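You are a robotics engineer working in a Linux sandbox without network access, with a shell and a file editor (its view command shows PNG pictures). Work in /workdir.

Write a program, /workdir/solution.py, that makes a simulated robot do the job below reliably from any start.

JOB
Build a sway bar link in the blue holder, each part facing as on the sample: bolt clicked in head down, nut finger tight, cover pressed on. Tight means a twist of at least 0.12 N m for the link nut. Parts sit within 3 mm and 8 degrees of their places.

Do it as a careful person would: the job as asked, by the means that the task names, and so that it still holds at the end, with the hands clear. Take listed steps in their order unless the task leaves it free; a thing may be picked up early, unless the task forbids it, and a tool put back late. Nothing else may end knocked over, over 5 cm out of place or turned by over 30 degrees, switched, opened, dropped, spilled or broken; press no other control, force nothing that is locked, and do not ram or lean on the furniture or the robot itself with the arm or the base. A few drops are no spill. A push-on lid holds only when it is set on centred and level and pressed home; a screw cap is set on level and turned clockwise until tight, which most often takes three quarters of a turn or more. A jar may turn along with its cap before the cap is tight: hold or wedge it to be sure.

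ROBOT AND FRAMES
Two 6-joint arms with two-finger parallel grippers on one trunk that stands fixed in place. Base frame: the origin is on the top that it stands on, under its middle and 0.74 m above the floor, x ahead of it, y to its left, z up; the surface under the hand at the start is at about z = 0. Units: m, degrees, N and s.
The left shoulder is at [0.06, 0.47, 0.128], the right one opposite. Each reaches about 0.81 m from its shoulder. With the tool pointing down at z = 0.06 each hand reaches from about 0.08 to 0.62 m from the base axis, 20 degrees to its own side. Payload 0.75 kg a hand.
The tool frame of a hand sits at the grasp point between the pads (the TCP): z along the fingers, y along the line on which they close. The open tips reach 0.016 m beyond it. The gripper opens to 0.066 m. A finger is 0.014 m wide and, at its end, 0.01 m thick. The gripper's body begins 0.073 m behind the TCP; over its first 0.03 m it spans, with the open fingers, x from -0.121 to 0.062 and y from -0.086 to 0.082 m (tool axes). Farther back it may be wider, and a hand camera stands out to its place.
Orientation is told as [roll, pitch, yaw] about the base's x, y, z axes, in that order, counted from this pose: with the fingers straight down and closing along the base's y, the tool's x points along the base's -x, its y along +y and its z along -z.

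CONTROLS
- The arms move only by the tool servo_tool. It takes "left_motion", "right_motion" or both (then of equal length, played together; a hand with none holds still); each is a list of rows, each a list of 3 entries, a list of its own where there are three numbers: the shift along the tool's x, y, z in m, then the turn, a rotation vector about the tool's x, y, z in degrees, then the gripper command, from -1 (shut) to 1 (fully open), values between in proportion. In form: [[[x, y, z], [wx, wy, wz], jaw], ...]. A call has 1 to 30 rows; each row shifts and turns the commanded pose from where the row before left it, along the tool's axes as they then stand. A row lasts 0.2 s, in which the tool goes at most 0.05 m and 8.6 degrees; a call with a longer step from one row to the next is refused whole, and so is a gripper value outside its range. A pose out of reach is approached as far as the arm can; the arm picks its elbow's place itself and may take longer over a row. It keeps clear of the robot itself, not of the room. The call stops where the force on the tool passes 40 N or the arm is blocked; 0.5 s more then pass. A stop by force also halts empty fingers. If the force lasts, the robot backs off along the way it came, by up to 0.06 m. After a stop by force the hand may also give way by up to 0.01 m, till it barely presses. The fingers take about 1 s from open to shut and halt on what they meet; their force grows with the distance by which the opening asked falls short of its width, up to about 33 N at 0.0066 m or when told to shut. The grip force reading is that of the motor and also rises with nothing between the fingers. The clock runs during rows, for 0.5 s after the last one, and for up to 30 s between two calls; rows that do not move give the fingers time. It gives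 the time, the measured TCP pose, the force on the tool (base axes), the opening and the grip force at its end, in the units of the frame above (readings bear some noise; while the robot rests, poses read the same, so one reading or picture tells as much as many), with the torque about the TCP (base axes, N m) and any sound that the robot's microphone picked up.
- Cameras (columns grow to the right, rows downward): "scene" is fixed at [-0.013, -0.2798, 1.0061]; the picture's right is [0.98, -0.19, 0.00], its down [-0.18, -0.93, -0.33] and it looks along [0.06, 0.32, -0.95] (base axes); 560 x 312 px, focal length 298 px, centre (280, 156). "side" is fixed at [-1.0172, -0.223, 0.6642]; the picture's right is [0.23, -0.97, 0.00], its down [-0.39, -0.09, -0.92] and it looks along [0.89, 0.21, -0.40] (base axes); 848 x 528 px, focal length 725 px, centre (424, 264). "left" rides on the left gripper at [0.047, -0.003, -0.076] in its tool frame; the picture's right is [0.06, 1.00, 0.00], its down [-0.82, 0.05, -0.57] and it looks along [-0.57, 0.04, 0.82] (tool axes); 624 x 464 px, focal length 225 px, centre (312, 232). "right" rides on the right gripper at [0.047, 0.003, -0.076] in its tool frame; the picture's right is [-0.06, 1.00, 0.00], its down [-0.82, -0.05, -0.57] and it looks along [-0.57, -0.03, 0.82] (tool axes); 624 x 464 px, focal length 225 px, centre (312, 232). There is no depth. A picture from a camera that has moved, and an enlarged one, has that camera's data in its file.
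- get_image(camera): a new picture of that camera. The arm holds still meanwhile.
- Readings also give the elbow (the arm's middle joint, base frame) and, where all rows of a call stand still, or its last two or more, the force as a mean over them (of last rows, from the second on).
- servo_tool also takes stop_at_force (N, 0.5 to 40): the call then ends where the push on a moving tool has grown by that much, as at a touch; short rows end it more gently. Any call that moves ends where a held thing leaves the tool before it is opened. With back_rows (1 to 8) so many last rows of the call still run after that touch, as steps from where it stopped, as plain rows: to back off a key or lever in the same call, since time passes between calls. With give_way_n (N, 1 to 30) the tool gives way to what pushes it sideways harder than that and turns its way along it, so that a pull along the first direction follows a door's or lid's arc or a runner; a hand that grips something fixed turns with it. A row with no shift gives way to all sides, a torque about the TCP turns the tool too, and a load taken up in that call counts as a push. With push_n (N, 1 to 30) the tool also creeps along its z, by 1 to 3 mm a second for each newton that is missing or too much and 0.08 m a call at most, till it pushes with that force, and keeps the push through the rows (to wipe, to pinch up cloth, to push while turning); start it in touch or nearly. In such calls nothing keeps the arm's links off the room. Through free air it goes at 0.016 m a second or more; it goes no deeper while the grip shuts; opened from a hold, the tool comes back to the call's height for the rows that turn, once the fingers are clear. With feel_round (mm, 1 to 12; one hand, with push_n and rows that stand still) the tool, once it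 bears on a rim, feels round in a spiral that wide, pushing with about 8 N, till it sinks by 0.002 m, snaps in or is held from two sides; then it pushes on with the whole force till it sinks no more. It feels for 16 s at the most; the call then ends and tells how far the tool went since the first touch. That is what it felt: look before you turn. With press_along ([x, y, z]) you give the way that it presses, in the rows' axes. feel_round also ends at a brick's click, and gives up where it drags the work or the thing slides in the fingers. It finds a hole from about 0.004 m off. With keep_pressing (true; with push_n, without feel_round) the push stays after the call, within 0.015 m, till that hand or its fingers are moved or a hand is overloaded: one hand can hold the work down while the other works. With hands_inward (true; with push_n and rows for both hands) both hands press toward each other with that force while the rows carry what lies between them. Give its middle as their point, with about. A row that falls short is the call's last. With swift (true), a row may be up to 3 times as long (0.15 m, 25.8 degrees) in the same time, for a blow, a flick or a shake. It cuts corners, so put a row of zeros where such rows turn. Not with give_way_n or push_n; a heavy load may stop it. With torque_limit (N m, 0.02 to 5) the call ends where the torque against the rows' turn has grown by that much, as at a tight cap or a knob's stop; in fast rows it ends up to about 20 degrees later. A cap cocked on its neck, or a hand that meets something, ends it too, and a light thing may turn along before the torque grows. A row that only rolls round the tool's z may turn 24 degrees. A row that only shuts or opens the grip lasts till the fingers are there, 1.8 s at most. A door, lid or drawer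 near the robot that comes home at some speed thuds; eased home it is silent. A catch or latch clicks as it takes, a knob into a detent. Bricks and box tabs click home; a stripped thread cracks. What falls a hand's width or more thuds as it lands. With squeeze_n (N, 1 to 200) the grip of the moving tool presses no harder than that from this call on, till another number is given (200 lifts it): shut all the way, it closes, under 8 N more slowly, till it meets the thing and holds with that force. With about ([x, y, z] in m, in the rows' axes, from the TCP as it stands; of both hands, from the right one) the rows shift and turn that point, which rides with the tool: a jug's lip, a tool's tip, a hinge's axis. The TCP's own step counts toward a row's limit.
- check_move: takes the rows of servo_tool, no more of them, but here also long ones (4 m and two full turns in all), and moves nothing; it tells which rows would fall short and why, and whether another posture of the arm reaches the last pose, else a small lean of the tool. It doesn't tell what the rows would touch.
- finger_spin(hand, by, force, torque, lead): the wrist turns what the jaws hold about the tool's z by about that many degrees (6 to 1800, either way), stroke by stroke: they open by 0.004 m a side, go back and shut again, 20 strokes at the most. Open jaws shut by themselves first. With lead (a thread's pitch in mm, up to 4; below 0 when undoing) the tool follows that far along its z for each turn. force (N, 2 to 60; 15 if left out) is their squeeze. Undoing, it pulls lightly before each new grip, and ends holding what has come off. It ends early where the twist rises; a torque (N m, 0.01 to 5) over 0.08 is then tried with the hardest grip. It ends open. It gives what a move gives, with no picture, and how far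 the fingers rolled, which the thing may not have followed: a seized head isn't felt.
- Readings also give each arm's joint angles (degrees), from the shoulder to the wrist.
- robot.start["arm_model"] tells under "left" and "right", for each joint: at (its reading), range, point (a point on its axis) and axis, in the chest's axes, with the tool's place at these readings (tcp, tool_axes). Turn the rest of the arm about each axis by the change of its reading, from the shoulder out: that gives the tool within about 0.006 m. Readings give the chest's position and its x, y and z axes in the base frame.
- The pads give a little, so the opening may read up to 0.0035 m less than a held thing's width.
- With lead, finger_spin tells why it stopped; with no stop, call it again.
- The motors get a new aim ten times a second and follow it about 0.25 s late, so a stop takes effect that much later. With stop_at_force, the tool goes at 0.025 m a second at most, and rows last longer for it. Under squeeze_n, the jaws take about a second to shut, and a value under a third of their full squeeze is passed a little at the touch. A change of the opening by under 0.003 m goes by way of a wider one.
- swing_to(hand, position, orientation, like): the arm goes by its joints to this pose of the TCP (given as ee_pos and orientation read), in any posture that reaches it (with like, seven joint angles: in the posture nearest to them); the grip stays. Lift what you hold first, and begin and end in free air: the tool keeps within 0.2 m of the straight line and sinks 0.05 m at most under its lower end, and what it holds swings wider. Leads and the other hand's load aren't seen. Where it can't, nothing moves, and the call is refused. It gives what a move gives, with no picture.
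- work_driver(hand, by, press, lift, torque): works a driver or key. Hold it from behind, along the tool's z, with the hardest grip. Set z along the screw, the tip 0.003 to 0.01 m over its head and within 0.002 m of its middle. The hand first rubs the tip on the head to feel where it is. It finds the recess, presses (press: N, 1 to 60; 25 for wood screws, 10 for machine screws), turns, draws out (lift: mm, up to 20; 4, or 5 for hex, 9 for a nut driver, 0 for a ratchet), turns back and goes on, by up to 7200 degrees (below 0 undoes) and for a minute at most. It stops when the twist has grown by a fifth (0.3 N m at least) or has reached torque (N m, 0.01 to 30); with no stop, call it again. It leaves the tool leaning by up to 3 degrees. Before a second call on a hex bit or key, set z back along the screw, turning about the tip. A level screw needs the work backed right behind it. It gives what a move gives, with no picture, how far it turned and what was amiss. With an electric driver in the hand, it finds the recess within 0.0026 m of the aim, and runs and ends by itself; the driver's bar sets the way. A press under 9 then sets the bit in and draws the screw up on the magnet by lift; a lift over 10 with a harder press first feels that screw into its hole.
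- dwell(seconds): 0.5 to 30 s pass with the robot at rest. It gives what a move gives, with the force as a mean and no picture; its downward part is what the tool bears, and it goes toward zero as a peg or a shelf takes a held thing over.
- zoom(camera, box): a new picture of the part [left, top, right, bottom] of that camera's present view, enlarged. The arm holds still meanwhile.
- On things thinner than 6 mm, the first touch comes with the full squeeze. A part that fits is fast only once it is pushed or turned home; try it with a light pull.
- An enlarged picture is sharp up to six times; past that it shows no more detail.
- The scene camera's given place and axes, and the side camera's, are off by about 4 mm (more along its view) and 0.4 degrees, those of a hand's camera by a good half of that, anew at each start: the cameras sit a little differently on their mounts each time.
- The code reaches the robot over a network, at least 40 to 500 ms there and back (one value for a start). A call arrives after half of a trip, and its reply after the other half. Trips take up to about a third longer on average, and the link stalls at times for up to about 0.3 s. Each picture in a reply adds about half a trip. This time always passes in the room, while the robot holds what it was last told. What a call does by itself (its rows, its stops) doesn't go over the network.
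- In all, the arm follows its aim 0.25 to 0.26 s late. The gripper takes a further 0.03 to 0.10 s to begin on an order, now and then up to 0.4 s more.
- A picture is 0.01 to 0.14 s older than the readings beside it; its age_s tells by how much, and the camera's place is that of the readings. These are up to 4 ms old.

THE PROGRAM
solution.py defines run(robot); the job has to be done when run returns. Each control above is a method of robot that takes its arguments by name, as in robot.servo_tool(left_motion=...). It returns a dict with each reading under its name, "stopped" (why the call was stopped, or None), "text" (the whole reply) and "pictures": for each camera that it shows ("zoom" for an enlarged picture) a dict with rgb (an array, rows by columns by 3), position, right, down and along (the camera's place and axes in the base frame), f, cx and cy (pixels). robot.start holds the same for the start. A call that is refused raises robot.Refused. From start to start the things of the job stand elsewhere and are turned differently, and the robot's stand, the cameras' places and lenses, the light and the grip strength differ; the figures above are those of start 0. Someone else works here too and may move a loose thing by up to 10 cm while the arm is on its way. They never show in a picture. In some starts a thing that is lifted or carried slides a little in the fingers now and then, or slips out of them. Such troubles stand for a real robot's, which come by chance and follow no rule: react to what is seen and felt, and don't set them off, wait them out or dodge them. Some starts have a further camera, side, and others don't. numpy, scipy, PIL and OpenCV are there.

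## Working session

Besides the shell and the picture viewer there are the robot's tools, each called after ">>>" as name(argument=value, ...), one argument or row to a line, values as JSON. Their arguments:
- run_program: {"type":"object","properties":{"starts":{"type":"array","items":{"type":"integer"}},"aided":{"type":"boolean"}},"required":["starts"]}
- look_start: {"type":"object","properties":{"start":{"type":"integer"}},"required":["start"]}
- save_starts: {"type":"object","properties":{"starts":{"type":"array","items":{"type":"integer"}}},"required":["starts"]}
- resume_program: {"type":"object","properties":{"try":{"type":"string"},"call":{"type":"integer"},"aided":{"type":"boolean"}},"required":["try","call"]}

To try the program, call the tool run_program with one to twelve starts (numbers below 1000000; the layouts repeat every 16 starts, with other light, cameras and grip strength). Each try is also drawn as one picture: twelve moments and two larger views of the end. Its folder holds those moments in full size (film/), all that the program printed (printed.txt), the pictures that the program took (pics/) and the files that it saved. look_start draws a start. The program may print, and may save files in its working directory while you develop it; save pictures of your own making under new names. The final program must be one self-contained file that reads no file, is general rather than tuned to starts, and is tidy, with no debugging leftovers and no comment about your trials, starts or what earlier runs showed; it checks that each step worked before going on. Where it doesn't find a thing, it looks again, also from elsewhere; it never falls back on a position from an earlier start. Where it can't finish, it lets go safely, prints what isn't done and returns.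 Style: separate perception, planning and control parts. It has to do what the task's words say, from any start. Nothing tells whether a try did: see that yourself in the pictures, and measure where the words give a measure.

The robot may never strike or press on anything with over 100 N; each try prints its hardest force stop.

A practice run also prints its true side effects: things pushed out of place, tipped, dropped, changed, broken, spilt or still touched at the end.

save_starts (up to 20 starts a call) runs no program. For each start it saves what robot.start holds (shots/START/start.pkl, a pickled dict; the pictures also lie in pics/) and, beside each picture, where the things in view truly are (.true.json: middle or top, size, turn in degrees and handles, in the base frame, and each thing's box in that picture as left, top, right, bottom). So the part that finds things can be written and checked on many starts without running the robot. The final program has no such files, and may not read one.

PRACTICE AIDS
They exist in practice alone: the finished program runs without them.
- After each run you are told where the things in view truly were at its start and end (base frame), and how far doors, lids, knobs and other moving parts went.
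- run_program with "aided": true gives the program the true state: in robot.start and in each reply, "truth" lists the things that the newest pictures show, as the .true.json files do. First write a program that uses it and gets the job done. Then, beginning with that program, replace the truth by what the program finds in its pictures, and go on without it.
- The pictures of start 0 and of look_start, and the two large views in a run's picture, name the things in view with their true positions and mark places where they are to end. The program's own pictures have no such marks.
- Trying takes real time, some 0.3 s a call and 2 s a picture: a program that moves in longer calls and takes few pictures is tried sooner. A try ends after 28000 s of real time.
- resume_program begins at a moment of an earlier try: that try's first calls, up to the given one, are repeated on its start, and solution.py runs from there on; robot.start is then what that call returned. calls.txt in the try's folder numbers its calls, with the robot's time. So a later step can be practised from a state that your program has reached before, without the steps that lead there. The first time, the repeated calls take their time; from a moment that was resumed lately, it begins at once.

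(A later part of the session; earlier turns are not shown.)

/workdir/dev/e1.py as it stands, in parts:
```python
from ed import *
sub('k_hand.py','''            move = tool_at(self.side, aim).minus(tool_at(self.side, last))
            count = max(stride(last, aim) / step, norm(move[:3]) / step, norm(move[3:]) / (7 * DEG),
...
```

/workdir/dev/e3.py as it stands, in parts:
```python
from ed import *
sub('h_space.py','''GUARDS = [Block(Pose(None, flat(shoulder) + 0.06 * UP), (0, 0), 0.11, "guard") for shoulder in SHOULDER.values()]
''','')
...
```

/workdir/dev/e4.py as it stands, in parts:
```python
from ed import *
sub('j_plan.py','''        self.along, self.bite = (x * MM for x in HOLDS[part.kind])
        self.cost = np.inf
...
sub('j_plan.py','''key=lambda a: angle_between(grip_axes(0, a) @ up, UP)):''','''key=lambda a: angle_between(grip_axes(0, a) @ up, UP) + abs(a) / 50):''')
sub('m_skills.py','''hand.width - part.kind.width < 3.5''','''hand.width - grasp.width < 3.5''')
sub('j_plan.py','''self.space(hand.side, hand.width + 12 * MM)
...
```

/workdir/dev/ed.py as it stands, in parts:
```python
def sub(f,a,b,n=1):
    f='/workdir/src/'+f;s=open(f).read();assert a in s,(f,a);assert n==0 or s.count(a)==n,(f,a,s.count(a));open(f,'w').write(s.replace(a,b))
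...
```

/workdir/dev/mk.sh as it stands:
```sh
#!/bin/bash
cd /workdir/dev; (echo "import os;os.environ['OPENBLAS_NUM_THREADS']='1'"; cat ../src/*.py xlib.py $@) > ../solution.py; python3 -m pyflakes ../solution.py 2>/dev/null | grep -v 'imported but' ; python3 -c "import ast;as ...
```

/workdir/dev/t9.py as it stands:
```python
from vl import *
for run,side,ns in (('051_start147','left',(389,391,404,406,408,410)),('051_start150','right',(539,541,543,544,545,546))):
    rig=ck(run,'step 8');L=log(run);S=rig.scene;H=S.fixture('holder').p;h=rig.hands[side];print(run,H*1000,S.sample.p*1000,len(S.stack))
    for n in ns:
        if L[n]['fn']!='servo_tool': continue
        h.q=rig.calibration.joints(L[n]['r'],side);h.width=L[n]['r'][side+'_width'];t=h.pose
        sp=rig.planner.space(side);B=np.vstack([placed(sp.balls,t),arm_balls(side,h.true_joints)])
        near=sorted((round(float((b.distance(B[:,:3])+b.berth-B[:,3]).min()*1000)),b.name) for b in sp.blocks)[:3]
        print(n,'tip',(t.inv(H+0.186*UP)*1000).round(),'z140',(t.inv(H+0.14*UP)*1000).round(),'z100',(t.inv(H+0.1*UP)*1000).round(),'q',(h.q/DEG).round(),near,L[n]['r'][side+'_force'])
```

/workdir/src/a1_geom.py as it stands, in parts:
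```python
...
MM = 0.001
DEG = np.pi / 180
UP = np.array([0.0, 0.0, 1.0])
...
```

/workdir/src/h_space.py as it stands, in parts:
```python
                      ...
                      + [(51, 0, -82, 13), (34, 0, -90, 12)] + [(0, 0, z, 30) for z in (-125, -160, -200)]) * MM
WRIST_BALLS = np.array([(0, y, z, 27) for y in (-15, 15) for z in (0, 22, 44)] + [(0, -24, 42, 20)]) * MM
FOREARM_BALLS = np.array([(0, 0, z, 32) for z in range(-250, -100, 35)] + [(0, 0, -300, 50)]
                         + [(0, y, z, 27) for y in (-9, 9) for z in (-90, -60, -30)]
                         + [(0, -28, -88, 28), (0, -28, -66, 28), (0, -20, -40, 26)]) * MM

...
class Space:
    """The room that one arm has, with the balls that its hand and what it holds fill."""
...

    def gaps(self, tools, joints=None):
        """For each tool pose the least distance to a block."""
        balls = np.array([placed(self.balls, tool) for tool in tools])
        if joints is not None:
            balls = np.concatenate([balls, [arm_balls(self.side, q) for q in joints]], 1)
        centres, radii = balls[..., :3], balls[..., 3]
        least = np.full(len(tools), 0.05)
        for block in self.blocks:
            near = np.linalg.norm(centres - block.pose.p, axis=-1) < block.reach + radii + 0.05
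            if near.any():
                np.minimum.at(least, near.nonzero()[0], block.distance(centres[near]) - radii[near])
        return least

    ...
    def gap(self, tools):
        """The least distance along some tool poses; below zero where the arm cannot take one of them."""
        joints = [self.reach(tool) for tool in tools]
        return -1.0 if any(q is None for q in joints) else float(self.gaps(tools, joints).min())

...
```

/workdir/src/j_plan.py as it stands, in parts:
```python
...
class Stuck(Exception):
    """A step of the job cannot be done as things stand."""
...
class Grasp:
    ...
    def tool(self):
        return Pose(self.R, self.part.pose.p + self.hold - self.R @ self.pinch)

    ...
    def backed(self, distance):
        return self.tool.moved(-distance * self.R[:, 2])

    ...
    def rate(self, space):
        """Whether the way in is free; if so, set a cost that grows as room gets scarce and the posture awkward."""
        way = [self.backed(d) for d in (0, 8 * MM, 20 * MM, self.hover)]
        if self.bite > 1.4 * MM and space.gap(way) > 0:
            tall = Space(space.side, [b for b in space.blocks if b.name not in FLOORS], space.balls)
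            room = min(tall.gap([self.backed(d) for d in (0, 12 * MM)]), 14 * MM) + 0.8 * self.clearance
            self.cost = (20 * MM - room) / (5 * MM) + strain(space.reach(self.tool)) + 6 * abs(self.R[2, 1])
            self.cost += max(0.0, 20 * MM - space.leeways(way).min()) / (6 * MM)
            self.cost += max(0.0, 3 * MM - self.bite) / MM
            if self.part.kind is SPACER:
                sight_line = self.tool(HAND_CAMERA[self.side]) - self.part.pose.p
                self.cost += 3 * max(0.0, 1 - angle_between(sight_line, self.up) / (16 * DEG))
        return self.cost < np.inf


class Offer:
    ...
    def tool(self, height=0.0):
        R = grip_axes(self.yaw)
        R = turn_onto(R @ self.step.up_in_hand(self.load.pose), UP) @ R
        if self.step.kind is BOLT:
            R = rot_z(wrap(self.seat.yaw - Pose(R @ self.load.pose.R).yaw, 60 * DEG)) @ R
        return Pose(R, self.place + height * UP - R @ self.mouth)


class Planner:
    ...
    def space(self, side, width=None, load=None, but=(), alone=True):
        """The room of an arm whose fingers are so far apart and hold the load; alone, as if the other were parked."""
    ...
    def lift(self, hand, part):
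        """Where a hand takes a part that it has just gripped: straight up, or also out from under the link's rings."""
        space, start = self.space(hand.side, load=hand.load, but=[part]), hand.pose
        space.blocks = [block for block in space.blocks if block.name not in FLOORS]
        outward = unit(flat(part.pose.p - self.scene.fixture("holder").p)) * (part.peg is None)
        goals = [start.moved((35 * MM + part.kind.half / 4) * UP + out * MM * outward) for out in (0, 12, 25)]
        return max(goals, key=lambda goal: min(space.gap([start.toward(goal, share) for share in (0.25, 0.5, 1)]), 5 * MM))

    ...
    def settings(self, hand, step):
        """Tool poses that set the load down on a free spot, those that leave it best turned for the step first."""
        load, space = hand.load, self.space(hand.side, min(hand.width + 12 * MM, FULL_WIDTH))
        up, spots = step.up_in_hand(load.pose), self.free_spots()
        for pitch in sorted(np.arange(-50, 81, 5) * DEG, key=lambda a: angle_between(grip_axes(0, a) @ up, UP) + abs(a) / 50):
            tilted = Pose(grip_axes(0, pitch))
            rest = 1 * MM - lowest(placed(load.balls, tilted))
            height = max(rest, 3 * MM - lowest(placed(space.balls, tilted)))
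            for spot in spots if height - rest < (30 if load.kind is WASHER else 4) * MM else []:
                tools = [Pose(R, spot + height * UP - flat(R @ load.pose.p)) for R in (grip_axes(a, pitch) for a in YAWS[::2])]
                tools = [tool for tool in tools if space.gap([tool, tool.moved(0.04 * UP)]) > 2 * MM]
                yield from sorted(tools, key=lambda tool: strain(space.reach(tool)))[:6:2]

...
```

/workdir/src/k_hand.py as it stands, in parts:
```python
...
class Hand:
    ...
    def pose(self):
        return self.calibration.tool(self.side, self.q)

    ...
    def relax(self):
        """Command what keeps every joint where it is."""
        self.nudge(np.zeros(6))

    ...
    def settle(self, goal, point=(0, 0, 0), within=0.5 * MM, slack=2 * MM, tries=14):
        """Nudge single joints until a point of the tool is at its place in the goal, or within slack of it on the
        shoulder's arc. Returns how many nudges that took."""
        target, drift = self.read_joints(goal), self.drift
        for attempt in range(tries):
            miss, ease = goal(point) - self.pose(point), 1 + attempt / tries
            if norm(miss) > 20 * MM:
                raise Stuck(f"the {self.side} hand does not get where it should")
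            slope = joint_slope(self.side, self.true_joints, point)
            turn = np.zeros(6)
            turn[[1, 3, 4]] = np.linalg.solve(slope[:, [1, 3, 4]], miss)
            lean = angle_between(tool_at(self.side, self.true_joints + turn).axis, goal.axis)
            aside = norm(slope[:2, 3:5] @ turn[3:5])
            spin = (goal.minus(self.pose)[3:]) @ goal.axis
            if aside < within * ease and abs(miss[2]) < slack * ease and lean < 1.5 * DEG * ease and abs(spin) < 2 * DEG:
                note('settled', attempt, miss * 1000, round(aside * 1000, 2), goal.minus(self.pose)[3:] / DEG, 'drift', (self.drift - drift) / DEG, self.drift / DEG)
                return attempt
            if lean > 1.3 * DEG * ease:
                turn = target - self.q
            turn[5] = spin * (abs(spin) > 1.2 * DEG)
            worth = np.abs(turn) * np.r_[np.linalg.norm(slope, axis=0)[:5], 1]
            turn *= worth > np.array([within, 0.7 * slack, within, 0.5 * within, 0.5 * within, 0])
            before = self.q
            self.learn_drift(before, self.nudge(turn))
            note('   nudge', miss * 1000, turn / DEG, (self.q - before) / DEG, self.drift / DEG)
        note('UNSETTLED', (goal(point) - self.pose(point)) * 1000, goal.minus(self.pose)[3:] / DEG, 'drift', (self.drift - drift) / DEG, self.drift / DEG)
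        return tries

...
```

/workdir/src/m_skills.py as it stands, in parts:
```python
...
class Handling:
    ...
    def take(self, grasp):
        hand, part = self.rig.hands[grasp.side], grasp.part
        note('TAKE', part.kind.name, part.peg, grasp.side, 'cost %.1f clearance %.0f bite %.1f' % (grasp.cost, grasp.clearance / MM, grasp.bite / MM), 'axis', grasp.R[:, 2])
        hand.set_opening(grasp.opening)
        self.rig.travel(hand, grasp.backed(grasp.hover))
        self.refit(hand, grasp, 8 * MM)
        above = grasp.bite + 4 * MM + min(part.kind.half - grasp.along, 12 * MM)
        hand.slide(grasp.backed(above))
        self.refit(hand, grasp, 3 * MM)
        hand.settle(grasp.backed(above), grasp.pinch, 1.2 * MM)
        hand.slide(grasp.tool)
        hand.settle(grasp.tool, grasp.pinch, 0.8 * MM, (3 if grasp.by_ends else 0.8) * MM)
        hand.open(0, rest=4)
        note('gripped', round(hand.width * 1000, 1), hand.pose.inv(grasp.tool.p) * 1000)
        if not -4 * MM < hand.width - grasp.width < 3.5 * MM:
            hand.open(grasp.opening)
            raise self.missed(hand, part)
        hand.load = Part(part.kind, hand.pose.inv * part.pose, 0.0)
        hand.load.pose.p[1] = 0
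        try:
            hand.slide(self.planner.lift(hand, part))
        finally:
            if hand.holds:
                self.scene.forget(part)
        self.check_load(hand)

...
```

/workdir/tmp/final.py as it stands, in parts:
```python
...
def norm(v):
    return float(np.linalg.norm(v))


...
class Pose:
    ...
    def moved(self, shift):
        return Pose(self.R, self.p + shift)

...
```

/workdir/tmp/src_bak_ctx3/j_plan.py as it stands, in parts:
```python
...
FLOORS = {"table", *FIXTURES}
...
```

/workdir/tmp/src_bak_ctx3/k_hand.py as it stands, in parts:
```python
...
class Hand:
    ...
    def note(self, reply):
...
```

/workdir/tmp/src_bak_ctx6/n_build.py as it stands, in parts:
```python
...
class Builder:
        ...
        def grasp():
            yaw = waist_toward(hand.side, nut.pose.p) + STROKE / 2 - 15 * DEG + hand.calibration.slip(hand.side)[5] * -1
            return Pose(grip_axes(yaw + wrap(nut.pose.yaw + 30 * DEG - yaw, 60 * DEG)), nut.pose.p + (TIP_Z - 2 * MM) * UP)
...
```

```bash
cd /workdir/dev; grep -n "FLOORS" ../src/*.py; python3 - <<'EOF'
from ed import *
sub('h_space.py','''WRIST_BALLS = np.array([(0, y, z, 27) for y in (-15, 15) for z in (0, 22, 44)] + [(0, -24, 42, 20)]) * MM
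FOREARM_BALLS = np.array([(0, 0, z, 32) for z in range(-250, -100, 35)] + [(0, 0, -300, 50)]
                         + [(0, y, z, 27) for y in (-9, 9) for z in (-90, -60, -30)]
                         + [(0, -28, -88, 28), (0, -28, -66, 28), (0, -20, -40, 26)]) * MM''','''WRIST_BALLS = np.array([(0, y, z, 31) for y in (-15, 15) for z in (0, 22, 44)] + [(0, -24, 40, 27)]) * MM
FOREARM_BALLS = np.array([(0, 0, z, 38) for z in range(-250, -100, 35)] + [(0, 0, -300, 55)]
                         + [(0, y, z, 32) for y in (-9, 9) for z in (-90, -60, -30)]
                         + [(0, -28, -88, 37), (0, -28, -66, 37), (0, -20, -40, 32)]) * MM''')
sub('h_space.py','''    def gaps(self, tools, joints=None):''','''    def without_floors(self):
        return Space(self.side, [block for block in self.blocks if block.name not in FLOORS], self.balls)

    def gaps(self, tools, joints=None):''')
sub('j_plan.py','''            tall = Space(space.side, [b for b in space.blocks if b.name not in FLOORS], space.balls)
            room = min(tall.gap([self.backed(d) for d in (0, 12 * MM)]), 14 * MM) + 0.8 * self.clearance''','''            room = min(space.without_floors().gap(way[::2]), 14 * MM) + 0.8 * self.clearance''')
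sub('j_plan.py','''        space, start = self.space(hand.side, load=hand.load, but=[part]), hand.pose
        space.blocks = [block for block in space.blocks if block.name not in FLOORS]
''','''        space, start = self.space(hand.side, load=hand.load, but=[part]).without_floors(), hand.pose
''')
sub('j_plan.py','''                tools = [tool for tool in tools if space.gap([tool, tool.moved(0.04 * UP)]) > 2 * MM]
''','''                tools = [tool for tool in tools if space.gap([tool]) > 2 * MM
                         and space.without_floors().gap([tool.moved(rise * UP) for rise in (0, 0.02, 0.045)]) > 10 * MM]
''')
sub('k_hand.py','''            if lean > 1.3 * DEG * ease:
''','''            if np.abs(self.drift - drift).max() > 0.8 * DEG:
                note('BLOCKED', attempt, miss * 1000, 'drift', (self.drift - drift) / DEG, self.drift / DEG)
                self.drift = (self.drift + drift) / 2
                self.relax()
                break
            if lean > 1.3 * DEG * ease:
''')
sub('k_hand.py','''        shoulder's arc. Returns how many nudges that took."""''','''        shoulder's arc, or until the joints lag so far that something must be in the way. Returns how many nudges
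        that took."""''')
sub('m_skills.py','''        hand.settle(grasp.backed(above), grasp.pinch, 1.2 * MM)
''','''        hand.settle(grasp.backed(above), grasp.pinch, 1.2 * MM)
        if norm(hand.pose.p - grasp.backed(above).p) > 10 * MM:
            raise Stuck(f"something keeps the hand from a {part.kind.name}")
''')
EOF
python3 t9.py | sed 's/tip.*q \[/q [/' | cut -c1-200; cat rep.sh; ./mk.sh y5.py
```

```text
../src/i_scene.py:7:FLOORS = {"table", *FIXTURES}
../src/i_scene.py:86:        return [block for block in self.blocks([part]) if block.name not in (*FLOORS, "peg")
../src/j_plan.py:157:            tall = Space(space.side, [b for b in space.blocks if b.name not in FLOORS], space.balls)
../src/j_plan.py:321:        space.blocks = [block for block in space.blocks if block.name not in FLOORS]
051_start147 [126.59  -0.44   0.  ] [-93.73  87.58   0.  ] 8
389 q [-37.   9. 126. -44.  48. 155.] [(-8, 'bushing'), (-2, 'peg'), (6, 'nut board')] [-5.9, 9.2, 19.8]
391 q [-37.   9. 126. -43.  48. 154.] [(-7, 'bushing'), (-1, 'peg'), (5, 'nut board')] [-6.5, 9.7, 19.6]
404 q [-79.  48.  55.  29. 101.  63.] [(-3, 'bolt'), (14, 'washer'), (17, 'bushing')] [0.6, 26.2, 1.9]
406 q [-79.  45.  61.  28.  97.  61.] [(-3, 'bolt'), (17, 'washer'), (19, 'washer')] [5.4, -22.3, 5.6]
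408 q [-79.  46.  61.  29.  98.  62.] [(-3, 'bolt'), (14, 'washer'), (18, 'bushing')] [-4.6, 27.5, 15.0]
410 q [-79.  46.  61.  29.  98.  62.] [(-3, 'bolt'), (15, 'washer'), (18, 'bushing')] [-4.2, 27.6, 16.5]
051_start150 [124.23  49.76   0.  ] [342.89 -40.96   0.  ] 8
539 q [ 80.  34.  93. -87.  36. 117.] [(9, 'bushing'), (10, 'washer'), (18, 'bolt')] [2.0, -18.0, 8.4]
541 q [ 81.  39.  93. -93.  36. 124.] [(-3, 'washer'), (1, 'bushing'), (5, 'spacer')] [1.9, -10.3, 12.0]
543 q [ 81.  39.  93. -93.  36. 124.] [(-3, 'washer'), (0, 'bushing'), (4, 'spacer')] [2.2, 1.5, 4.8]
544 q [ 81.  36.  93. -86.  35. 114.] [(0, 'washer'), (2, 'bushing'), (10, 'spacer')] [4.3, 5.1, -10.1]
545 q [ 81.  33.  92. -79.  35. 106.] [(8, 'bushing'), (10, 'washer'), (13, 'bolt')] [6.3, 4.0, -12.7]
546 q [ 81.  27.  96. -71.  44. 103.] [(17, 'washer'), (20, 'bushing'), (26, 'spacer')] [-1.7, -13.6, 2.0]
#!/bin/bash
for d in /workdir/runs/$1_start*; do echo "== $(basename $d): $(tail -1 $d/printed.txt | cut -c1-150) $(grep CHECKPOINT $d/notes.txt | tail -1 | cut -d' ' -f3-)"; grep 'TROUBLE\|Traceback\|Error' $d/notes.txt | cut -c1-150 | sed 's/TROUBLE //' | head -${2:-6}; done
```

>>> run_program(
  starts=[152,153,154,155,156,157],
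)

```text
start 152: the program ran to its end; ended at 1340 s after 765 calls; force stops 0; side effects: none; picture: runs/054_start152/film.png
truly, at the start (base frame, m): dished washer middle [0.047, 0.209, 0.023], turned -96.0 degrees; red bushing middle [0.216, -0.016, 0.01], turned 173.0 degrees; red bushing middle [0.047, -0.157, 0.029], turned -81.0 degrees; dished washer middle [0.185, -0.201, 0.018], turned -81.0 degrees; black spacer middle [0.282, 0.077, 0.028], turned 33.0 degrees; dished washer middle [0.111, -0.147, 0.023], turned -81.0 degrees; red bushing middle [0.159, 0.124, 0.01], turned 114.0 degrees; red bushing middle [0.112, 0.202, 0.029], turned -96.0 degrees; dished washer middle [-0.011, 0.28, 0.018], turned -96.0 degrees; long link bolt middle [0.119, 0.266, 0.091], turned -96.0 degrees; link nut middle [0.057, -0.221, 0.023], turned -81.0 degrees; yellow nut cover middle [0.289, -0.134, 0.009], turned 140.0 degrees; washer fluid jug middle [0.54, -0.42, 0.135], turned -82.0 degrees; grease tube middle [0.54, 0.41, 0.075], turned -96.0 degrees; sample sign middle [0.34, -0.165, 0.023], turned -90.0 degrees; nut board middle [0.117, -0.181, 0.013], turned -81.0 degrees
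truly, at the end (base frame, m): dished washer middle [0.12, 0.05, 0.032], turned -112.0 degrees; red bushing middle [0.12, 0.05, 0.041], turned 125.0 degrees; red bushing middle [0.12, 0.05, 0.161], turned -100.0 degrees; dished washer middle [0.12, 0.05, 0.17], turned -79.0 degrees; black spacer middle [0.12, 0.05, 0.101], turned -26.0 degrees; dished washer middle [0.12, 0.05, 0.132], turned -86.0 degrees; red bushing middle [0.12, 0.05, 0.141], turned 93.0 degrees; red bushing middle [0.12, 0.05, 0.062], turned -98.0 degrees; dished washer middle [0.12, 0.05, 0.07], turned -75.0 degrees; long link bolt middle [0.12, 0.05, 0.104], turned -90.0 degrees; link nut middle [0.12, 0.05, 0.178], turned -122.0 degrees; yellow nut cover middle [0.12, 0.05, 0.183], turned -144.0 degrees; washer fluid jug middle [0.54, -0.42, 0.135], turned -82.0 degrees; grease tube middle [0.54, 0.41, 0.075], turned -96.0 degrees; sample sign middle [0.34, -0.165, 0.023], turned -90.0 degrees; bolt board middle [0.051, 0.243, 0.017], turned -96.0 degrees
Trying again: a bushing is not where it was seen.
The link is built: bolt clicked in, nut tight, cover pressed on.

start 153: the program ran to its end; ended at 1167 s after 717 calls; force stops 0; side effects: none; picture: runs/054_start153/film.png
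truly, at the start (base frame, m): dished washer middle [0.125, 0.144, 0.023], turned -60.0 degrees; red bushing middle [0.273, 0.05, 0.01], turned 171.0 degrees; red bushing middle [0.032, -0.17, 0.029], turned -109.0 degrees; dished washer middle [0.133, -0.274, 0.018], turned -109.0 degrees; black spacer middle [0.219, -0.094, 0.028], turned -144.0 degrees; dished washer middle [0.093, -0.191, 0.023], turned -109.0 degrees; red bushing middle [0.098, 0.046, 0.01], turned 55.0 degrees; red bushing middle [0.181, 0.177, 0.029], turned -60.0 degrees; dished washer middle [0.036, 0.168, 0.018], turned -60.0 degrees; long link bolt middle [0.149, 0.233, 0.091], turned -60.0 degrees; link nut middle [0.01, -0.231, 0.023], turned -109.0 degrees; yellow nut cover middle [0.254, -0.148, 0.009], turned 23.0 degrees; sample link middle [0.34, -0.14, 0.094], turned -90.0 degrees; grease tube middle [0.54, 0.31, 0.075], turned -96.0 degrees; sample sign middle [0.34, -0.265, 0.023], turned -90.0 degrees; bolt board middle [0.108, 0.175, 0.017], turned -60.0 degrees
truly, at the end (base frame, m): dished washer middle [0.12, -0.051, 0.132], turned -62.0 degrees; red bushing middle [0.12, -0.05, 0.041], turned -177.0 degrees; red bushing middle [0.12, -0.05, 0.062], turned -134.0 degrees; dished washer middle [0.12, -0.05, 0.07], turned -103.0 degrees; black spacer middle [0.12, -0.05, 0.101], turned -149.0 degrees; dished washer middle [0.12, -0.05, 0.033], turned -132.0 degrees; red bushing middle [0.12, -0.05, 0.141], turned 54.0 degrees; red bushing middle [0.12, -0.05, 0.162], turned -74.0 degrees; dished washer middle [0.12, -0.05, 0.17], turned -53.0 degrees; long link bolt middle [0.12, -0.05, 0.104], turned -90.0 degrees; link nut middle [0.12, -0.05, 0.178], turned -152.0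 degrees; yellow nut cover middle [0.12, -0.05, 0.183], turned 35.0 degrees; washer fluid jug middle [0.54, -0.52, 0.135], turned -82.0 degrees; sample sign middle [0.34, -0.265, 0.023], turned -90.0 degrees; grease tube middle [0.54, 0.31, 0.075], turned -96.0 degrees; sample link middle [0.34, -0.14, 0.094], turned -90.0 degrees
The link is built: bolt clicked in, nut tight, cover pressed on.

start 154: the program ran to its end; ended at 1344 s after 771 calls; force stops 0; side effects: none; picture: runs/054_start154/film.png
truly, at the start (base frame, m): dished washer middle [0.205, 0.226, 0.023], turned -114.0 degrees; red bushing middle [0.325, 0.345, 0.01], turned 83.0 degrees; red bushing middle [0.105, -0.14, 0.029], turned -95.0 degrees; dished washer middle [0.23, -0.216, 0.018], turned -95.0 degrees; black spacer middle [0.194, 0.039, 0.028], turned 16.0 degrees; dished washer middle [0.17, -0.146, 0.023], turned -95.0 degrees; red bushing middle [0.137, 0.027, 0.018], turned 167.0 degrees; red bushing middle [0.264, 0.199, 0.029], turned -114.0 degrees; dished washer middle [0.172, 0.311, 0.018], turned -114.0 degrees; long link bolt middle [0.291, 0.259, 0.091], turned -114.0 degrees; link nut middle [0.1, -0.205, 0.023], turned -95.0 degrees; yellow nut cover middle [0.211, -0.012, 0.009], turned -140.0 degrees; sample link middle [0.34, -0.04, 0.094], turned -90.0 degrees; sample sign middle [0.34, -0.165, 0.023], turned -90.0 degrees; nut board middle [0.167, -0.181, 0.013], turned -95.0 degrees; bolt board middle [0.219, 0.258, 0.017], turned -114.0 degrees
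truly, at the end (base frame, m): dished washer middle [0.12, 0.05, 0.132], turned -162.0 degrees; red bushing middle [0.12, 0.05, 0.141], turned -167.0 degrees; red bushing middle [0.12, 0.05, 0.062], turned -79.0 degrees; dished washer middle [0.12, 0.05, 0.07], turned -80.0 degrees; black spacer middle [0.12, 0.049, 0.101], turned 46.0 degrees; dished washer middle [0.12, 0.05, 0.032], turned -96.0 degrees; red bushing middle [0.119, 0.05, 0.041], turned -157.0 degrees; red bushing middle [0.12, 0.05, 0.161], turned 173.0 degrees; dished washer middle [0.121, 0.05, 0.17], turned -177.0 degrees; long link bolt middle [0.12, 0.05, 0.104], turned -150.0 degrees; link nut middle [0.12, 0.05, 0.178], turned -110.0 degrees; yellow nut cover middle [0.12, 0.05, 0.183], turned -152.0 degrees; washer fluid jug middle [0.54, -0.42, 0.135], turned -82.0 degrees; grease tube middle [0.54, 0.41, 0.075], turned -96.0 degrees; bolt board middle [0.219, 0.258, 0.017], turned -114.0 degrees; sample sign middle [0.34, -0.165, 0.023], turned -90.0 degrees
Trying again: the bushing has turned in the fingers.
Trying again: the washer has turned in the fingers.
Trying again: the fingers do not get hold of the nut.
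The link is built: bolt clicked in, nut tight, cover pressed on.

start 155: the program ran to its end; ended at 1211 s after 738 calls; force stops 0; side effects: none; picture: runs/054_start155/film.png
truly, at the start (base frame, m): dished washer middle [0.095, 0.136, 0.023], turned -79.0 degrees; red bushing middle [0.199, 0.047, 0.01], turned -39.0 degrees; red bushing middle [0.095, -0.213, 0.029], turned -87.0 degrees; dished washer middle [0.228, -0.272, 0.018], turned -87.0 degrees; black spacer middle [0.122, 0.062, 0.028], turned 163.0 degrees; dished washer middle [0.16, -0.21, 0.023], turned -87.0 degrees; red bushing middle [0.221, -0.084, 0.01], turned 170.0 degrees; red bushing middle [0.158, 0.148, 0.029], turned -79.0 degrees; dished washer middle [0.019, 0.187, 0.018], turned -79.0 degrees; long link bolt middle [0.146, 0.211, 0.091], turned -79.0 degrees; link nut middle [0.098, -0.278, 0.023], turned -87.0 degrees; yellow nut cover middle [0.014, -0.312, 0.009], turned -126.0 degrees; sample link middle [0.34, -0.14, 0.094], turned -90.0 degrees; sample sign middle [0.34, -0.265, 0.023], turned -90.0 degrees; nut board middle [0.161, -0.245, 0.013], turned -87.0 degrees; bolt board middle [0.088, 0.17, 0.017], turned -79.0 degrees
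truly, at the end (base frame, m): dished washer middle [0.12, -0.05, 0.032], turned -81.0 degrees; red bushing middle [0.12, -0.05, 0.041], turned -36.0 degrees; red bushing middle [0.12, -0.05, 0.161], turned -100.0 degrees; dished washer middle [0.12, -0.05, 0.17], turned -69.0 degrees; black spacer middle [0.12, -0.05, 0.101], turned 159.0 degrees; dished washer middle [0.12, -0.05, 0.132], turned -52.0 degrees; red bushing middle [0.12, -0.05, 0.141], turned 160.0 degrees; red bushing middle [0.12, -0.05, 0.062], turned -78.0 degrees; dished washer middle [0.12, -0.05, 0.07], turned -61.0 degrees; long link bolt middle [0.12, -0.05, 0.104], turned -89.0 degrees; link nut middle [0.12, -0.05, 0.178], turned -126.0 degrees; yellow nut cover middle [0.12, -0.05, 0.183], turned -156.0 degrees; washer fluid jug middle [0.54, -0.52, 0.135], turned -82.0 degrees; sample sign middle [0.34, -0.265, 0.023], turned -90.0 degrees; nut board middle [0.161, -0.245, 0.013], turned -87.0 degrees; grease tube middle [0.54, 0.31, 0.075], turned -96.0 degrees
Trying again: a bushing is not where it was seen.
The link is built: bolt clicked in, nut tight, cover pressed on.

start 156: the program ran to its end; ended at 1372 s after 728 calls; force stops 0; side effects: none; picture: runs/054_start156/film.png
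truly, at the start (base frame, m): dished washer middle [0.073, 0.175, 0.023], turned -70.0 degrees; red bushing middle [0.258, 0.123, 0.01], turned -98.0 degrees; red bushing middle [0.077, -0.154, 0.029], turned -76.0 degrees; dished washer middle [0.219, -0.187, 0.018], turned -76.0 degrees; black spacer middle [0.056, 0.061, 0.008], turned 74.0 degrees; dished washer middle [0.14, -0.139, 0.023], turned -76.0 degrees; red bushing middle [0.189, -0.185, 0.023], turned -99.0 degrees; red bushing middle [0.135, 0.197, 0.029], turned -70.0 degrees; dished washer middle [-0.01, 0.215, 0.018], turned -70.0 degrees; long link bolt middle [0.113, 0.258, 0.091], turned -70.0 degrees; link nut middle [0.093, -0.218, 0.023], turned -76.0 degrees; yellow nut cover middle [0.329, 0.107, 0.009], turned 10.0 degrees; sample link middle [0.34, -0.04, 0.094], turned -90.0 degrees; sample sign middle [0.34, -0.165, 0.023], turned -90.0 degrees; nut board middle [0.149, -0.173, 0.013], turned -76.0 degrees; grease tube middle [0.54, 0.41, 0.075], turned -96.0 degrees
truly, at the end (base frame, m): dished washer middle [0.121, 0.05, 0.032], turned -78.0 degrees; red bushing middle [0.121, 0.05, 0.141], turned -129.0 degrees; red bushing middle [0.12, 0.05, 0.161], turned -83.0 degrees; dished washer middle [0.12, 0.049, 0.17], turned -52.0 degrees; black spacer middle [0.121, 0.05, 0.101], turned -128.0 degrees; dished washer middle [0.12, 0.05, 0.132], turned -81.0 degrees; red bushing middle [0.12, 0.05, 0.041], turned 175.0 degrees; red bushing middle [0.12, 0.05, 0.062], turned -140.0 degrees; dished washer middle [0.12, 0.05, 0.07], turned -54.0 degrees; long link bolt middle [0.12, 0.05, 0.104], turned -90.0 degrees; link nut middle [0.12, 0.05, 0.178], turned -111.0 degrees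; yellow nut cover middle [0.12, 0.05, 0.183], turned -17.0 degrees; washer fluid jug middle [0.54, -0.42, 0.135], turned -82.0 degrees; grease tube middle [0.54, 0.41, 0.075], turned -96.0 degrees; sample sign middle [0.34, -0.165, 0.023], turned -90.0 degrees; nut board middle [0.149, -0.174, 0.013], turned -76.0 degrees
Trying again: a bushing is not where it was seen.
The link is built: bolt clicked in, nut tight, cover pressed on.

start 157: the program ran to its end; ended at 1124 s after 756 calls; force stops 0; side effects: none; picture: runs/054_start157/film.png
truly, at the start (base frame, m): dished washer middle [0.233, 0.13, 0.023], turned -92.0 degrees; red bushing middle [0.256, 0.005, 0.01], turned -126.0 degrees; red bushing middle [0.072, -0.188, 0.029], turned -95.0 degrees; dished washer middle [0.196, -0.263, 0.018], turned -95.0 degrees; black spacer middle [0.14, -0.095, 0.036], turned 139.0 degrees; dished washer middle [0.137, -0.193, 0.023], turned -95.0 degrees; red bushing middle [0.092, -0.344, 0.01], turned -20.0 degrees; red bushing middle [0.298, 0.128, 0.029], turned -92.0 degrees; dished washer middle [0.17, 0.197, 0.018], turned -92.0 degrees; long link bolt middle [0.3, 0.193, 0.091], turned -92.0 degrees; link nut middle [0.067, -0.253, 0.023], turned -95.0 degrees; yellow nut cover middle [0.203, 0.028, 0.009], turned 169.0 degrees; sample link middle [0.34, -0.14, 0.094], turned -90.0 degrees; bolt board middle [0.234, 0.165, 0.017], turned -92.0 degrees; sample sign middle [0.34, -0.265, 0.023], turned -90.0 degrees; nut board middle [0.134, -0.228, 0.013], turned -95.0 degrees
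truly, at the end (base frame, m): dished washer middle [0.12, -0.049, 0.032], turned -119.0 degrees; red bushing middle [0.12, -0.05, 0.041], turned -165.0 degrees; red bushing middle [0.12, -0.051, 0.161], turned -107.0 degrees; dished washer middle [0.12, -0.049, 0.17], turned -77.0 degrees; black spacer middle [0.12, -0.05, 0.101], turned -149.0 degrees; dished washer middle [0.12, -0.05, 0.132], turned -105.0 degrees; red bushing middle [0.12, -0.05, 0.141], turned 33.0 degrees; red bushing middle [0.12, -0.049, 0.062], turned -138.0 degrees; dished washer middle [0.119, -0.051, 0.07], turned -104.0 degrees; long link bolt middle [0.12, -0.05, 0.104], turned -150.0 degrees; link nut middle [0.12, -0.05, 0.178], turned -177.0 degrees; yellow nut cover middle [0.12, -0.05, 0.183], turned 171.0 degrees; washer fluid jug middle [0.54, -0.52, 0.135], turned -82.0 degrees; sample sign middle [0.34, -0.265, 0.023], turned -90.0 degrees; nut board middle [0.134, -0.228, 0.013], turned -95.0 degrees; grease tube middle [0.54, 0.31, 0.075], turned -96.0 degrees
The link is built: bolt clicked in, nut tight, cover pressed on.
```

```bash
cd /workdir/dev; ./rep.sh 054; grep -h "BLOCKED\|UNSETTLED\|STOPPED" ../runs/054_*/notes.txt | grep -v torque | cut -c1-200; grep -H "sample" ../runs/054_*/notes.txt | cut -c1-200 | head -20
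```

```text
== 054_start152: The link is built: bolt clicked in, nut tight, cover pressed on. held cover t=1288
[143] a bushing is not where it was seen
== 054_start153: The link is built: bolt clicked in, nut tight, cover pressed on. held cover t=1136
== 054_start154: The link is built: bolt clicked in, nut tight, cover pressed on. held cover t=1311
[184] the bushing has turned in the fingers
[333] the washer has turned in the fingers
[532] the fingers do not get hold of the nut
== 054_start155: The link is built: bolt clicked in, nut tight, cover pressed on. held cover t=1139
[144] a bushing is not where it was seen
== 054_start156: The link is built: bolt clicked in, nut tight, cover pressed on. held cover t=1333
[326] a bushing is not where it was seen
== 054_start157: The link is built: bolt clicked in, nut tight, cover pressed on. held cover t=1094
[482] BLOCKED 7 [-0.06 -0.96 -3.85] drift [ 0.   -0.39  0.72 -0.13 -0.86  0.  ] [ 0.05 -0.05  0.1  -0.1  -0.39  0.07]
[483] UNSETTLED [-0.18 -0.55 -9.32] [0.23 0.26 0.17] drift [ 0.   -0.19  0.36 -0.06 -0.43  0.  ] [ 0.05  0.15 -0.26 -0.04  0.03  0.07]
[83] UNSETTLED [ 0.38 -2.15  1.91] [1.95 0.21 0.01] drift [ 0.    0.53 -0.49  0.01  0.61 -0.01] [-0.03  0.02  0.23 -0.01  0.16 -0.01]
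[434] UNSETTLED [0.31 0.21 0.64] [ 0.25 -0.13 -0.29] drift [ 0.    0.14  0.    0.08 -0.03  0.  ] [-0.19  0.35 -0.38  0.21  0.14 -0.38]
[530] BLOCKED 10 [ 1.06  0.5  -3.63] drift [-0.01 -0.19  0.84 -0.01 -0.47  0.03] [ 0.02 -0.33  0.65  0.12 -0.65 -0.05]
[531] UNSETTLED [ 1.07 -0.62 -4.37] [ 0.49 -0.25  0.19] drift [-0.01 -0.09  0.42 -0.   -0.24  0.01] [ 0.02 -0.23  0.23  0.12 -0.42 -0.06]
[81] UNSETTLED [ 0.26  0.93 -1.33] [ 0.52  0.46 -0.08] drift [0.   0.03 0.   0.06 0.19 0.  ] [-0.06 -0.04 -0.16  0.12  0.16 -0.19]
[254] BLOCKED 7 [-0.16  0.23 -2.09] drift [ 0.    0.85  0.    0.17 -0.4  -0.08] [-0.21  0.83  0.43 -0.15 -0.89  0.03]
[255] UNSETTLED [-0.15  0.12 -2.09] [ 0.15 -0.71 -0.54] drift [ 0.    0.42  0.    0.09 -0.2  -0.04] [-0.21  0.41  0.43 -0.24 -0.69  0.06]
[265] UNSETTLED [ 1.1   0.33 -2.84] [ 0.05  0.34 -0.07] drift [0.   0.07 0.   0.   0.08 0.  ] [-0.12 -0.03  0.39 -0.35 -0.06  0.24]
../runs/054_start152/notes.txt:[13] sample 0.9995456 0.99999964 [ 0.34 -0.03] [ 0.34 -0.03  0.  ] -0.20069560260158736 0.526140377311069
../runs/054_start152/notes.txt:[47] sample 0.9990786 0.99999964 [ 0.34 -0.04] [ 0.34 -0.04  0.  ] -0.5204926861466552 0.566365534715297
../runs/054_start152/notes.txt:[155] sample 0.9995782 0.99999964 [ 0.34 -0.05] [ 0.34 -0.04  0.  ] -0.43458387417599365 0.5791774363573017
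../runs/054_start153/notes.txt:[11] sample 0.8659236 2.0673652 [ 0.33 -0.13] [ 0.34 -0.14  0.  ] 89.53202029007457 0.5073006683310546
../runs/054_start153/notes.txt:[45] sample 0.8784685 2.0257325 [ 0.33 -0.14] [ 0.34 -0.14  0.  ] 89.14700006140217 0.5059638244378176
../runs/054_start154/notes.txt:[12] sample 0.8694146 1.746196 [ 0.33 -0.04] [ 0.34 -0.04  0.  ] 0.009366483723362892 0.5967862997588242
../runs/054_start154/notes.txt:[46] sample 0.87005454 1.7691882 [ 0.33 -0.04] [ 0.34 -0.04  0.  ] -0.11512848975970982 0.5975606246187012
../runs/054_start155/notes.txt:[13] sample 0.8781302 2.0576167 [ 0.33 -0.14] [ 0.34 -0.14  0.  ] 90.40296121810987 0.5796129433204403
../runs/054_start155/notes.txt:[47] sample 0.86718667 2.0586617 [ 0.33 -0.13] [ 0.34 -0.14  0.  ] 89.72373788868717 0.5786038707765788
../runs/054_start155/notes.txt:[156] sample 0.86332303 2.0750406 [ 0.33 -0.13] [ 0.34 -0.14  0.  ] 89.69688056116033 0.5830306480715993
../runs/054_start156/notes.txt:[14] sample 0.90513647 2.4488583 [ 0.32 -0.04] [ 0.34 -0.04  0.  ] 0.03598839593254004 0.6131334332903031
../runs/054_start156/notes.txt:[48] sample 0.8968378 2.4745572 [ 0.33 -0.04] [ 0.34 -0.04  0.  ] -0.4743011800503743 0.6174675746742863
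../runs/054_start156/notes.txt:[339] sample 0.8918831 2.4523876 [ 0.33 -0.04] [ 0.34 -0.04  0.  ] -0.4759219749812688 0.6176396398282035
../runs/054_start157/notes.txt:[13] sample 0.9088957 2.5590384 [ 0.32 -0.13] [ 0.33 -0.14  0.  ] -0.007983303777320568 0.5739937385888497
../runs/054_start157/notes.txt:[47] sample 0.9133575 2.554584 [ 0.33 -0.14] [ 0.34 -0.14  0.  ] 0.04231395059019947 0.5823130921752974
```

```bash
cd /workdir/dev; grep -l BLOCKED ../runs/054_*/notes.txt; nt(){ awk -F'[][]' -v a=$2 -v b=$3 '$2>=a && $2<=b' ../runs/$1/notes.txt | grep -v '   twist' | cut -c1-200; }; nt 054_start154 500 545; echo; nt 054_start154 165 200; echo; nt 054_start154 322 340
```

```text
../runs/054_start152/notes.txt
../runs/054_start154/notes.txt
../runs/054_start156/notes.txt
[503] settled 10 [-0.04 -0.25 -2.3 ] 0.54 [ 0.4   0.45 -0.13] drift [ 0.   -0.37  0.11  0.07 -0.39  0.  ] [ 0.03 -0.14 -0.19  0.12 -0.18 -0.08]
[504] load 0.64 [-0.01 -0.    0.03  0.12  0.06  0.05] [-0.26 -0.15 13.63] [  0.03   0.17 -57.3 ]
[504] settled 0 [-0.26 -0.19 -1.98] 0.52 [ 0.47  0.49 -0.13] drift [0. 0. 0. 0. 0. 0.] [ 0.03 -0.14 -0.19  0.12 -0.18 -0.08]
[505] sunk [ 0.11  1.1  -2.14]
[515] stroke False 158.5935621825574 [-0.18 -2.42 -0.74] [121.26  51.13 188.58] [-0.13  0.03  0.06] 0.0162
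[520] sight 0.68 340 [-0.51  0.81  0.09 -0.13 -0.47  0.07] [120.75  51.94 188.67]
[530] BLOCKED 10 [ 1.06  0.5  -3.63] drift [-0.01 -0.19  0.84 -0.01 -0.47  0.03] [ 0.02 -0.33  0.65  0.12 -0.65 -0.05]
[531] UNSETTLED [ 1.07 -0.62 -4.37] [ 0.49 -0.25  0.19] drift [-0.01 -0.09  0.42 -0.   -0.24  0.01] [ 0.02 -0.23  0.23  0.12 -0.42 -0.06]
[532] gripped 0.0 -141.30232788701014
[532] TROUBLE the fingers do not get hold of the nut
[539] sight 0.27 205 [ -0.72  -0.81   4.77   0.34   0.81 -17.7 ] [120.61  50.43 182.07]
[540] sight 0.6 204 [  0.24  -0.61   3.87  -1.25  -0.82 -12.98] [121.57  50.64 186.17]
[542] settled 0 [-0.82 -0.02 -1.21] 0.89 [0.27 0.03 0.01] drift [0. 0. 0. 0. 0. 0.] [-0.03  0.02 -0.11  0.    0.12  0.  ]
[543] sight 0.69 306 [-0.58  0.59  2.05 -0.17 -0.29 17.52] [120.99  51.23 188.22]

[166] settled 0 [-0.38  0.65  0.08] 0.71 [ 0.18  0.13 -0.14] drift [0. 0. 0. 0. 0. 0.] [-0.08 -0.02  0.05  0.1  -0.16 -0.18]
[167] load 0.68 [ 0.13 -0.02 -0.15 -0.04  0.15  0.07] [ 2.36 -0.07  9.74] [-10.26   0.32 -56.37]
[168] sight 0.67 217 [-0.2  -0.35  1.35  0.27  0.01  0.  ] [121.12  50.89 175.35]
[174] settled 5 [-0.12 -0.05 -0.25] 0.12 [-0.01  0.03 -0.21] drift [ 0.    0.05  0.    0.09 -0.06  0.  ] [-0.08 -0.01  0.22  0.13 -0.29 -0.11]
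[175] load 0.68 [-0.03 -0.    0.04  0.01 -0.07  0.02] [ 2.33 -0.07  9.78] [-10.19   0.33 -56.38]
[176] settled 1 [-0.02  0.   -0.12] 0.03 [ 0.06  0.03 -0.21] drift [0.   0.   0.   0.02 0.01 0.  ] [-0.08 -0.01  0.22  0.15 -0.28 -0.11]
[177] load 0.68 [ 0.01 -0.   -0.01  0.01  0.    0.04] [ 2.33 -0.07  9.76] [-10.2    0.34 -56.38]
[178] settled 1 [-0.01 -0.04 -0.03] 0.03 [-0.04  0.01 -0.21] drift [ 0.    0.    0.    0.03 -0.04  0.  ] [-0.08 -0.01  0.22  0.18 -0.32 -0.11]
[179] load 0.68 [ 0.    0.   -0.    0.01  0.    0.04] [ 2.33 -0.07  9.76] [-10.2    0.34 -56.38]
[179] settled 0 [-0.46  0.37 -0.18] 0.6 [ 0.15  0.23 -0.25] drift [0. 0. 0. 0. 0. 0.] [-0.08 -0.01  0.22  0.18 -0.32 -0.11]
[180] sunk [ 0.4  -1.18 -3.06]
[181] pressed 6 [ 0.51 -2.02 -3.65] [ 0.3  0.  11.3]
[182] pressed 7 [ 0.43 -3.45 -5.03] [ 0.   0.7 11.3]
[184]    unsure 0.25 377 0.72 349 True
[184] load 0.72 [ 0.64 -0.   -0.44 -0.37 12.61  0.16] [ 2.98 -0.07  9.32] [-22.26  -0.06 -52.79]
[184] TROUBLE the bushing has turned in the fingers
[185] OFFER left cost 0.7 [-82.    -2.3   99.98   0.83  59.47  -2.28]
[185] CHECKPOINT held bushing t=363
[187] settled 0 [-0.37 -0.64 -0.47] 0.63 [0.2  0.17 0.13] drift [0. 0. 0. 0. 0. 0.] [-0.08  0.02  0.1   0.18 -0.3  -0.13]
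[188] load 0.67 [-0.08  0.04  0.14  0.   -0.04  0.04] [ 2.9  -0.03  9.46] [-22.23  -0.07 -52.81]
[189] sight 0.72 209 [-0.3  -0.78  0.74  0.35  0.17 -0.  ] [121.03  50.47 174.74]
[195] settled 5 [ 0.49  0.12 -0.97] 0.54 [ 0.31 -0.16  0.01] drift [ 0.    0.01  0.    0.1  -0.01  0.03] [-0.08  0.08  0.08  0.24 -0.23 -0.09]
[196] load 0.7 [ 0.01 -0.03 -0.02  0.08 -0.02  0.07] [ 2.91 -0.06  9.44] [-22.21  -0.02 -52.82]
[196] settled 0 [ 0.46  0.07 -1.21] 0.5 [ 0.5   0.   -0.08] drift [0. 0. 0. 0. 0. 0.] [-0.08  0.08  0.08  0.24 -0.23 -0.09]
[197] sunk [-0.04 -1.01 -3.05]
[198] pressed 6 [-0.05 -1.62 -7.65] [-1.5  7.5  3.3]
[199] load 0.68 [ 0.21  0.   -0.18 -0.22  3.84  0.13] [ 3.12 -0.06  9.27] [-25.69  -0.28 -51.21]
[200] down [ -0.26   0.07 -32.31]

[322] load 0.64 [-0.25 -0.04 -0.54 -0.28  0.02  0.1 ] [ 1.78 -0.04 11.51] [-10.26  -0.45 -56.37]
[322] OFFER left cost 0.5 [-81.57   5.5   88.95  -0.18  75.22  -1.54]
[322] CHECKPOINT held washer t=604
[324] settled 0 [ 0.36 -0.34 -0.51] 0.41 [ 0.19  0.17 -0.04] drift [0. 0. 0. 0. 0. 0.] [ 0.02  0.16 -0.25  0.05  0.02 -0.03]
[325] load 0.7 [ 0.   -0.    0.05  0.05  0.05 -0.03] [ 1.78 -0.05 11.55] [-10.31  -0.4  -56.36]
[326] sight 0.63 217 [-0.25 -0.5   1.25  0.21  0.03  0.  ] [121.08  50.74 175.25]
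[329] settled 2 [-0.21  0.15 -1.56] 0.45 [ 0.53 -0.07  0.03] drift [ 0.    0.03  0.   -0.01  0.03  0.  ] [ 0.02  0.32 -0.31  0.04  0.09 -0.03]
[330] load 0.69 [ 0.   -0.   -0.01  0.04  0.    0.07] [ 1.79 -0.05 11.54] [-10.32  -0.38 -56.36]
[330] settled 0 [-0.43  0.04 -1.88] 0.56 [ 0.67  0.02 -0.05] drift [0. 0. 0. 0. 0. 0.] [ 0.02  0.32 -0.31  0.04  0.09 -0.03]
[331] sunk [ 0.28 -1.14 -6.21]
[332] pressed 6 [ -0.16  -1.86 -11.69] [-1.8  1.2  4.1]
[333]    unsure 0.24 454 0.38 384 True
[333] load 0.38 [-3.43  0.07  4.08 -1.24 10.48  0.42] [-1.65  0.02 15.62] [-20.39  -1.68 -53.52]
[333] TROUBLE the washer has turned in the fingers
[337] sight 0.72 382 [ 0.03 -0.51 -0.47  0.13  0.12 -0.  ] [121.36  50.73 131.53]
[339] sight 0.71 384 [ 0.23 -0.71 -0.19  0.13  0.11  0.  ] [121.56  50.54 131.81]
```

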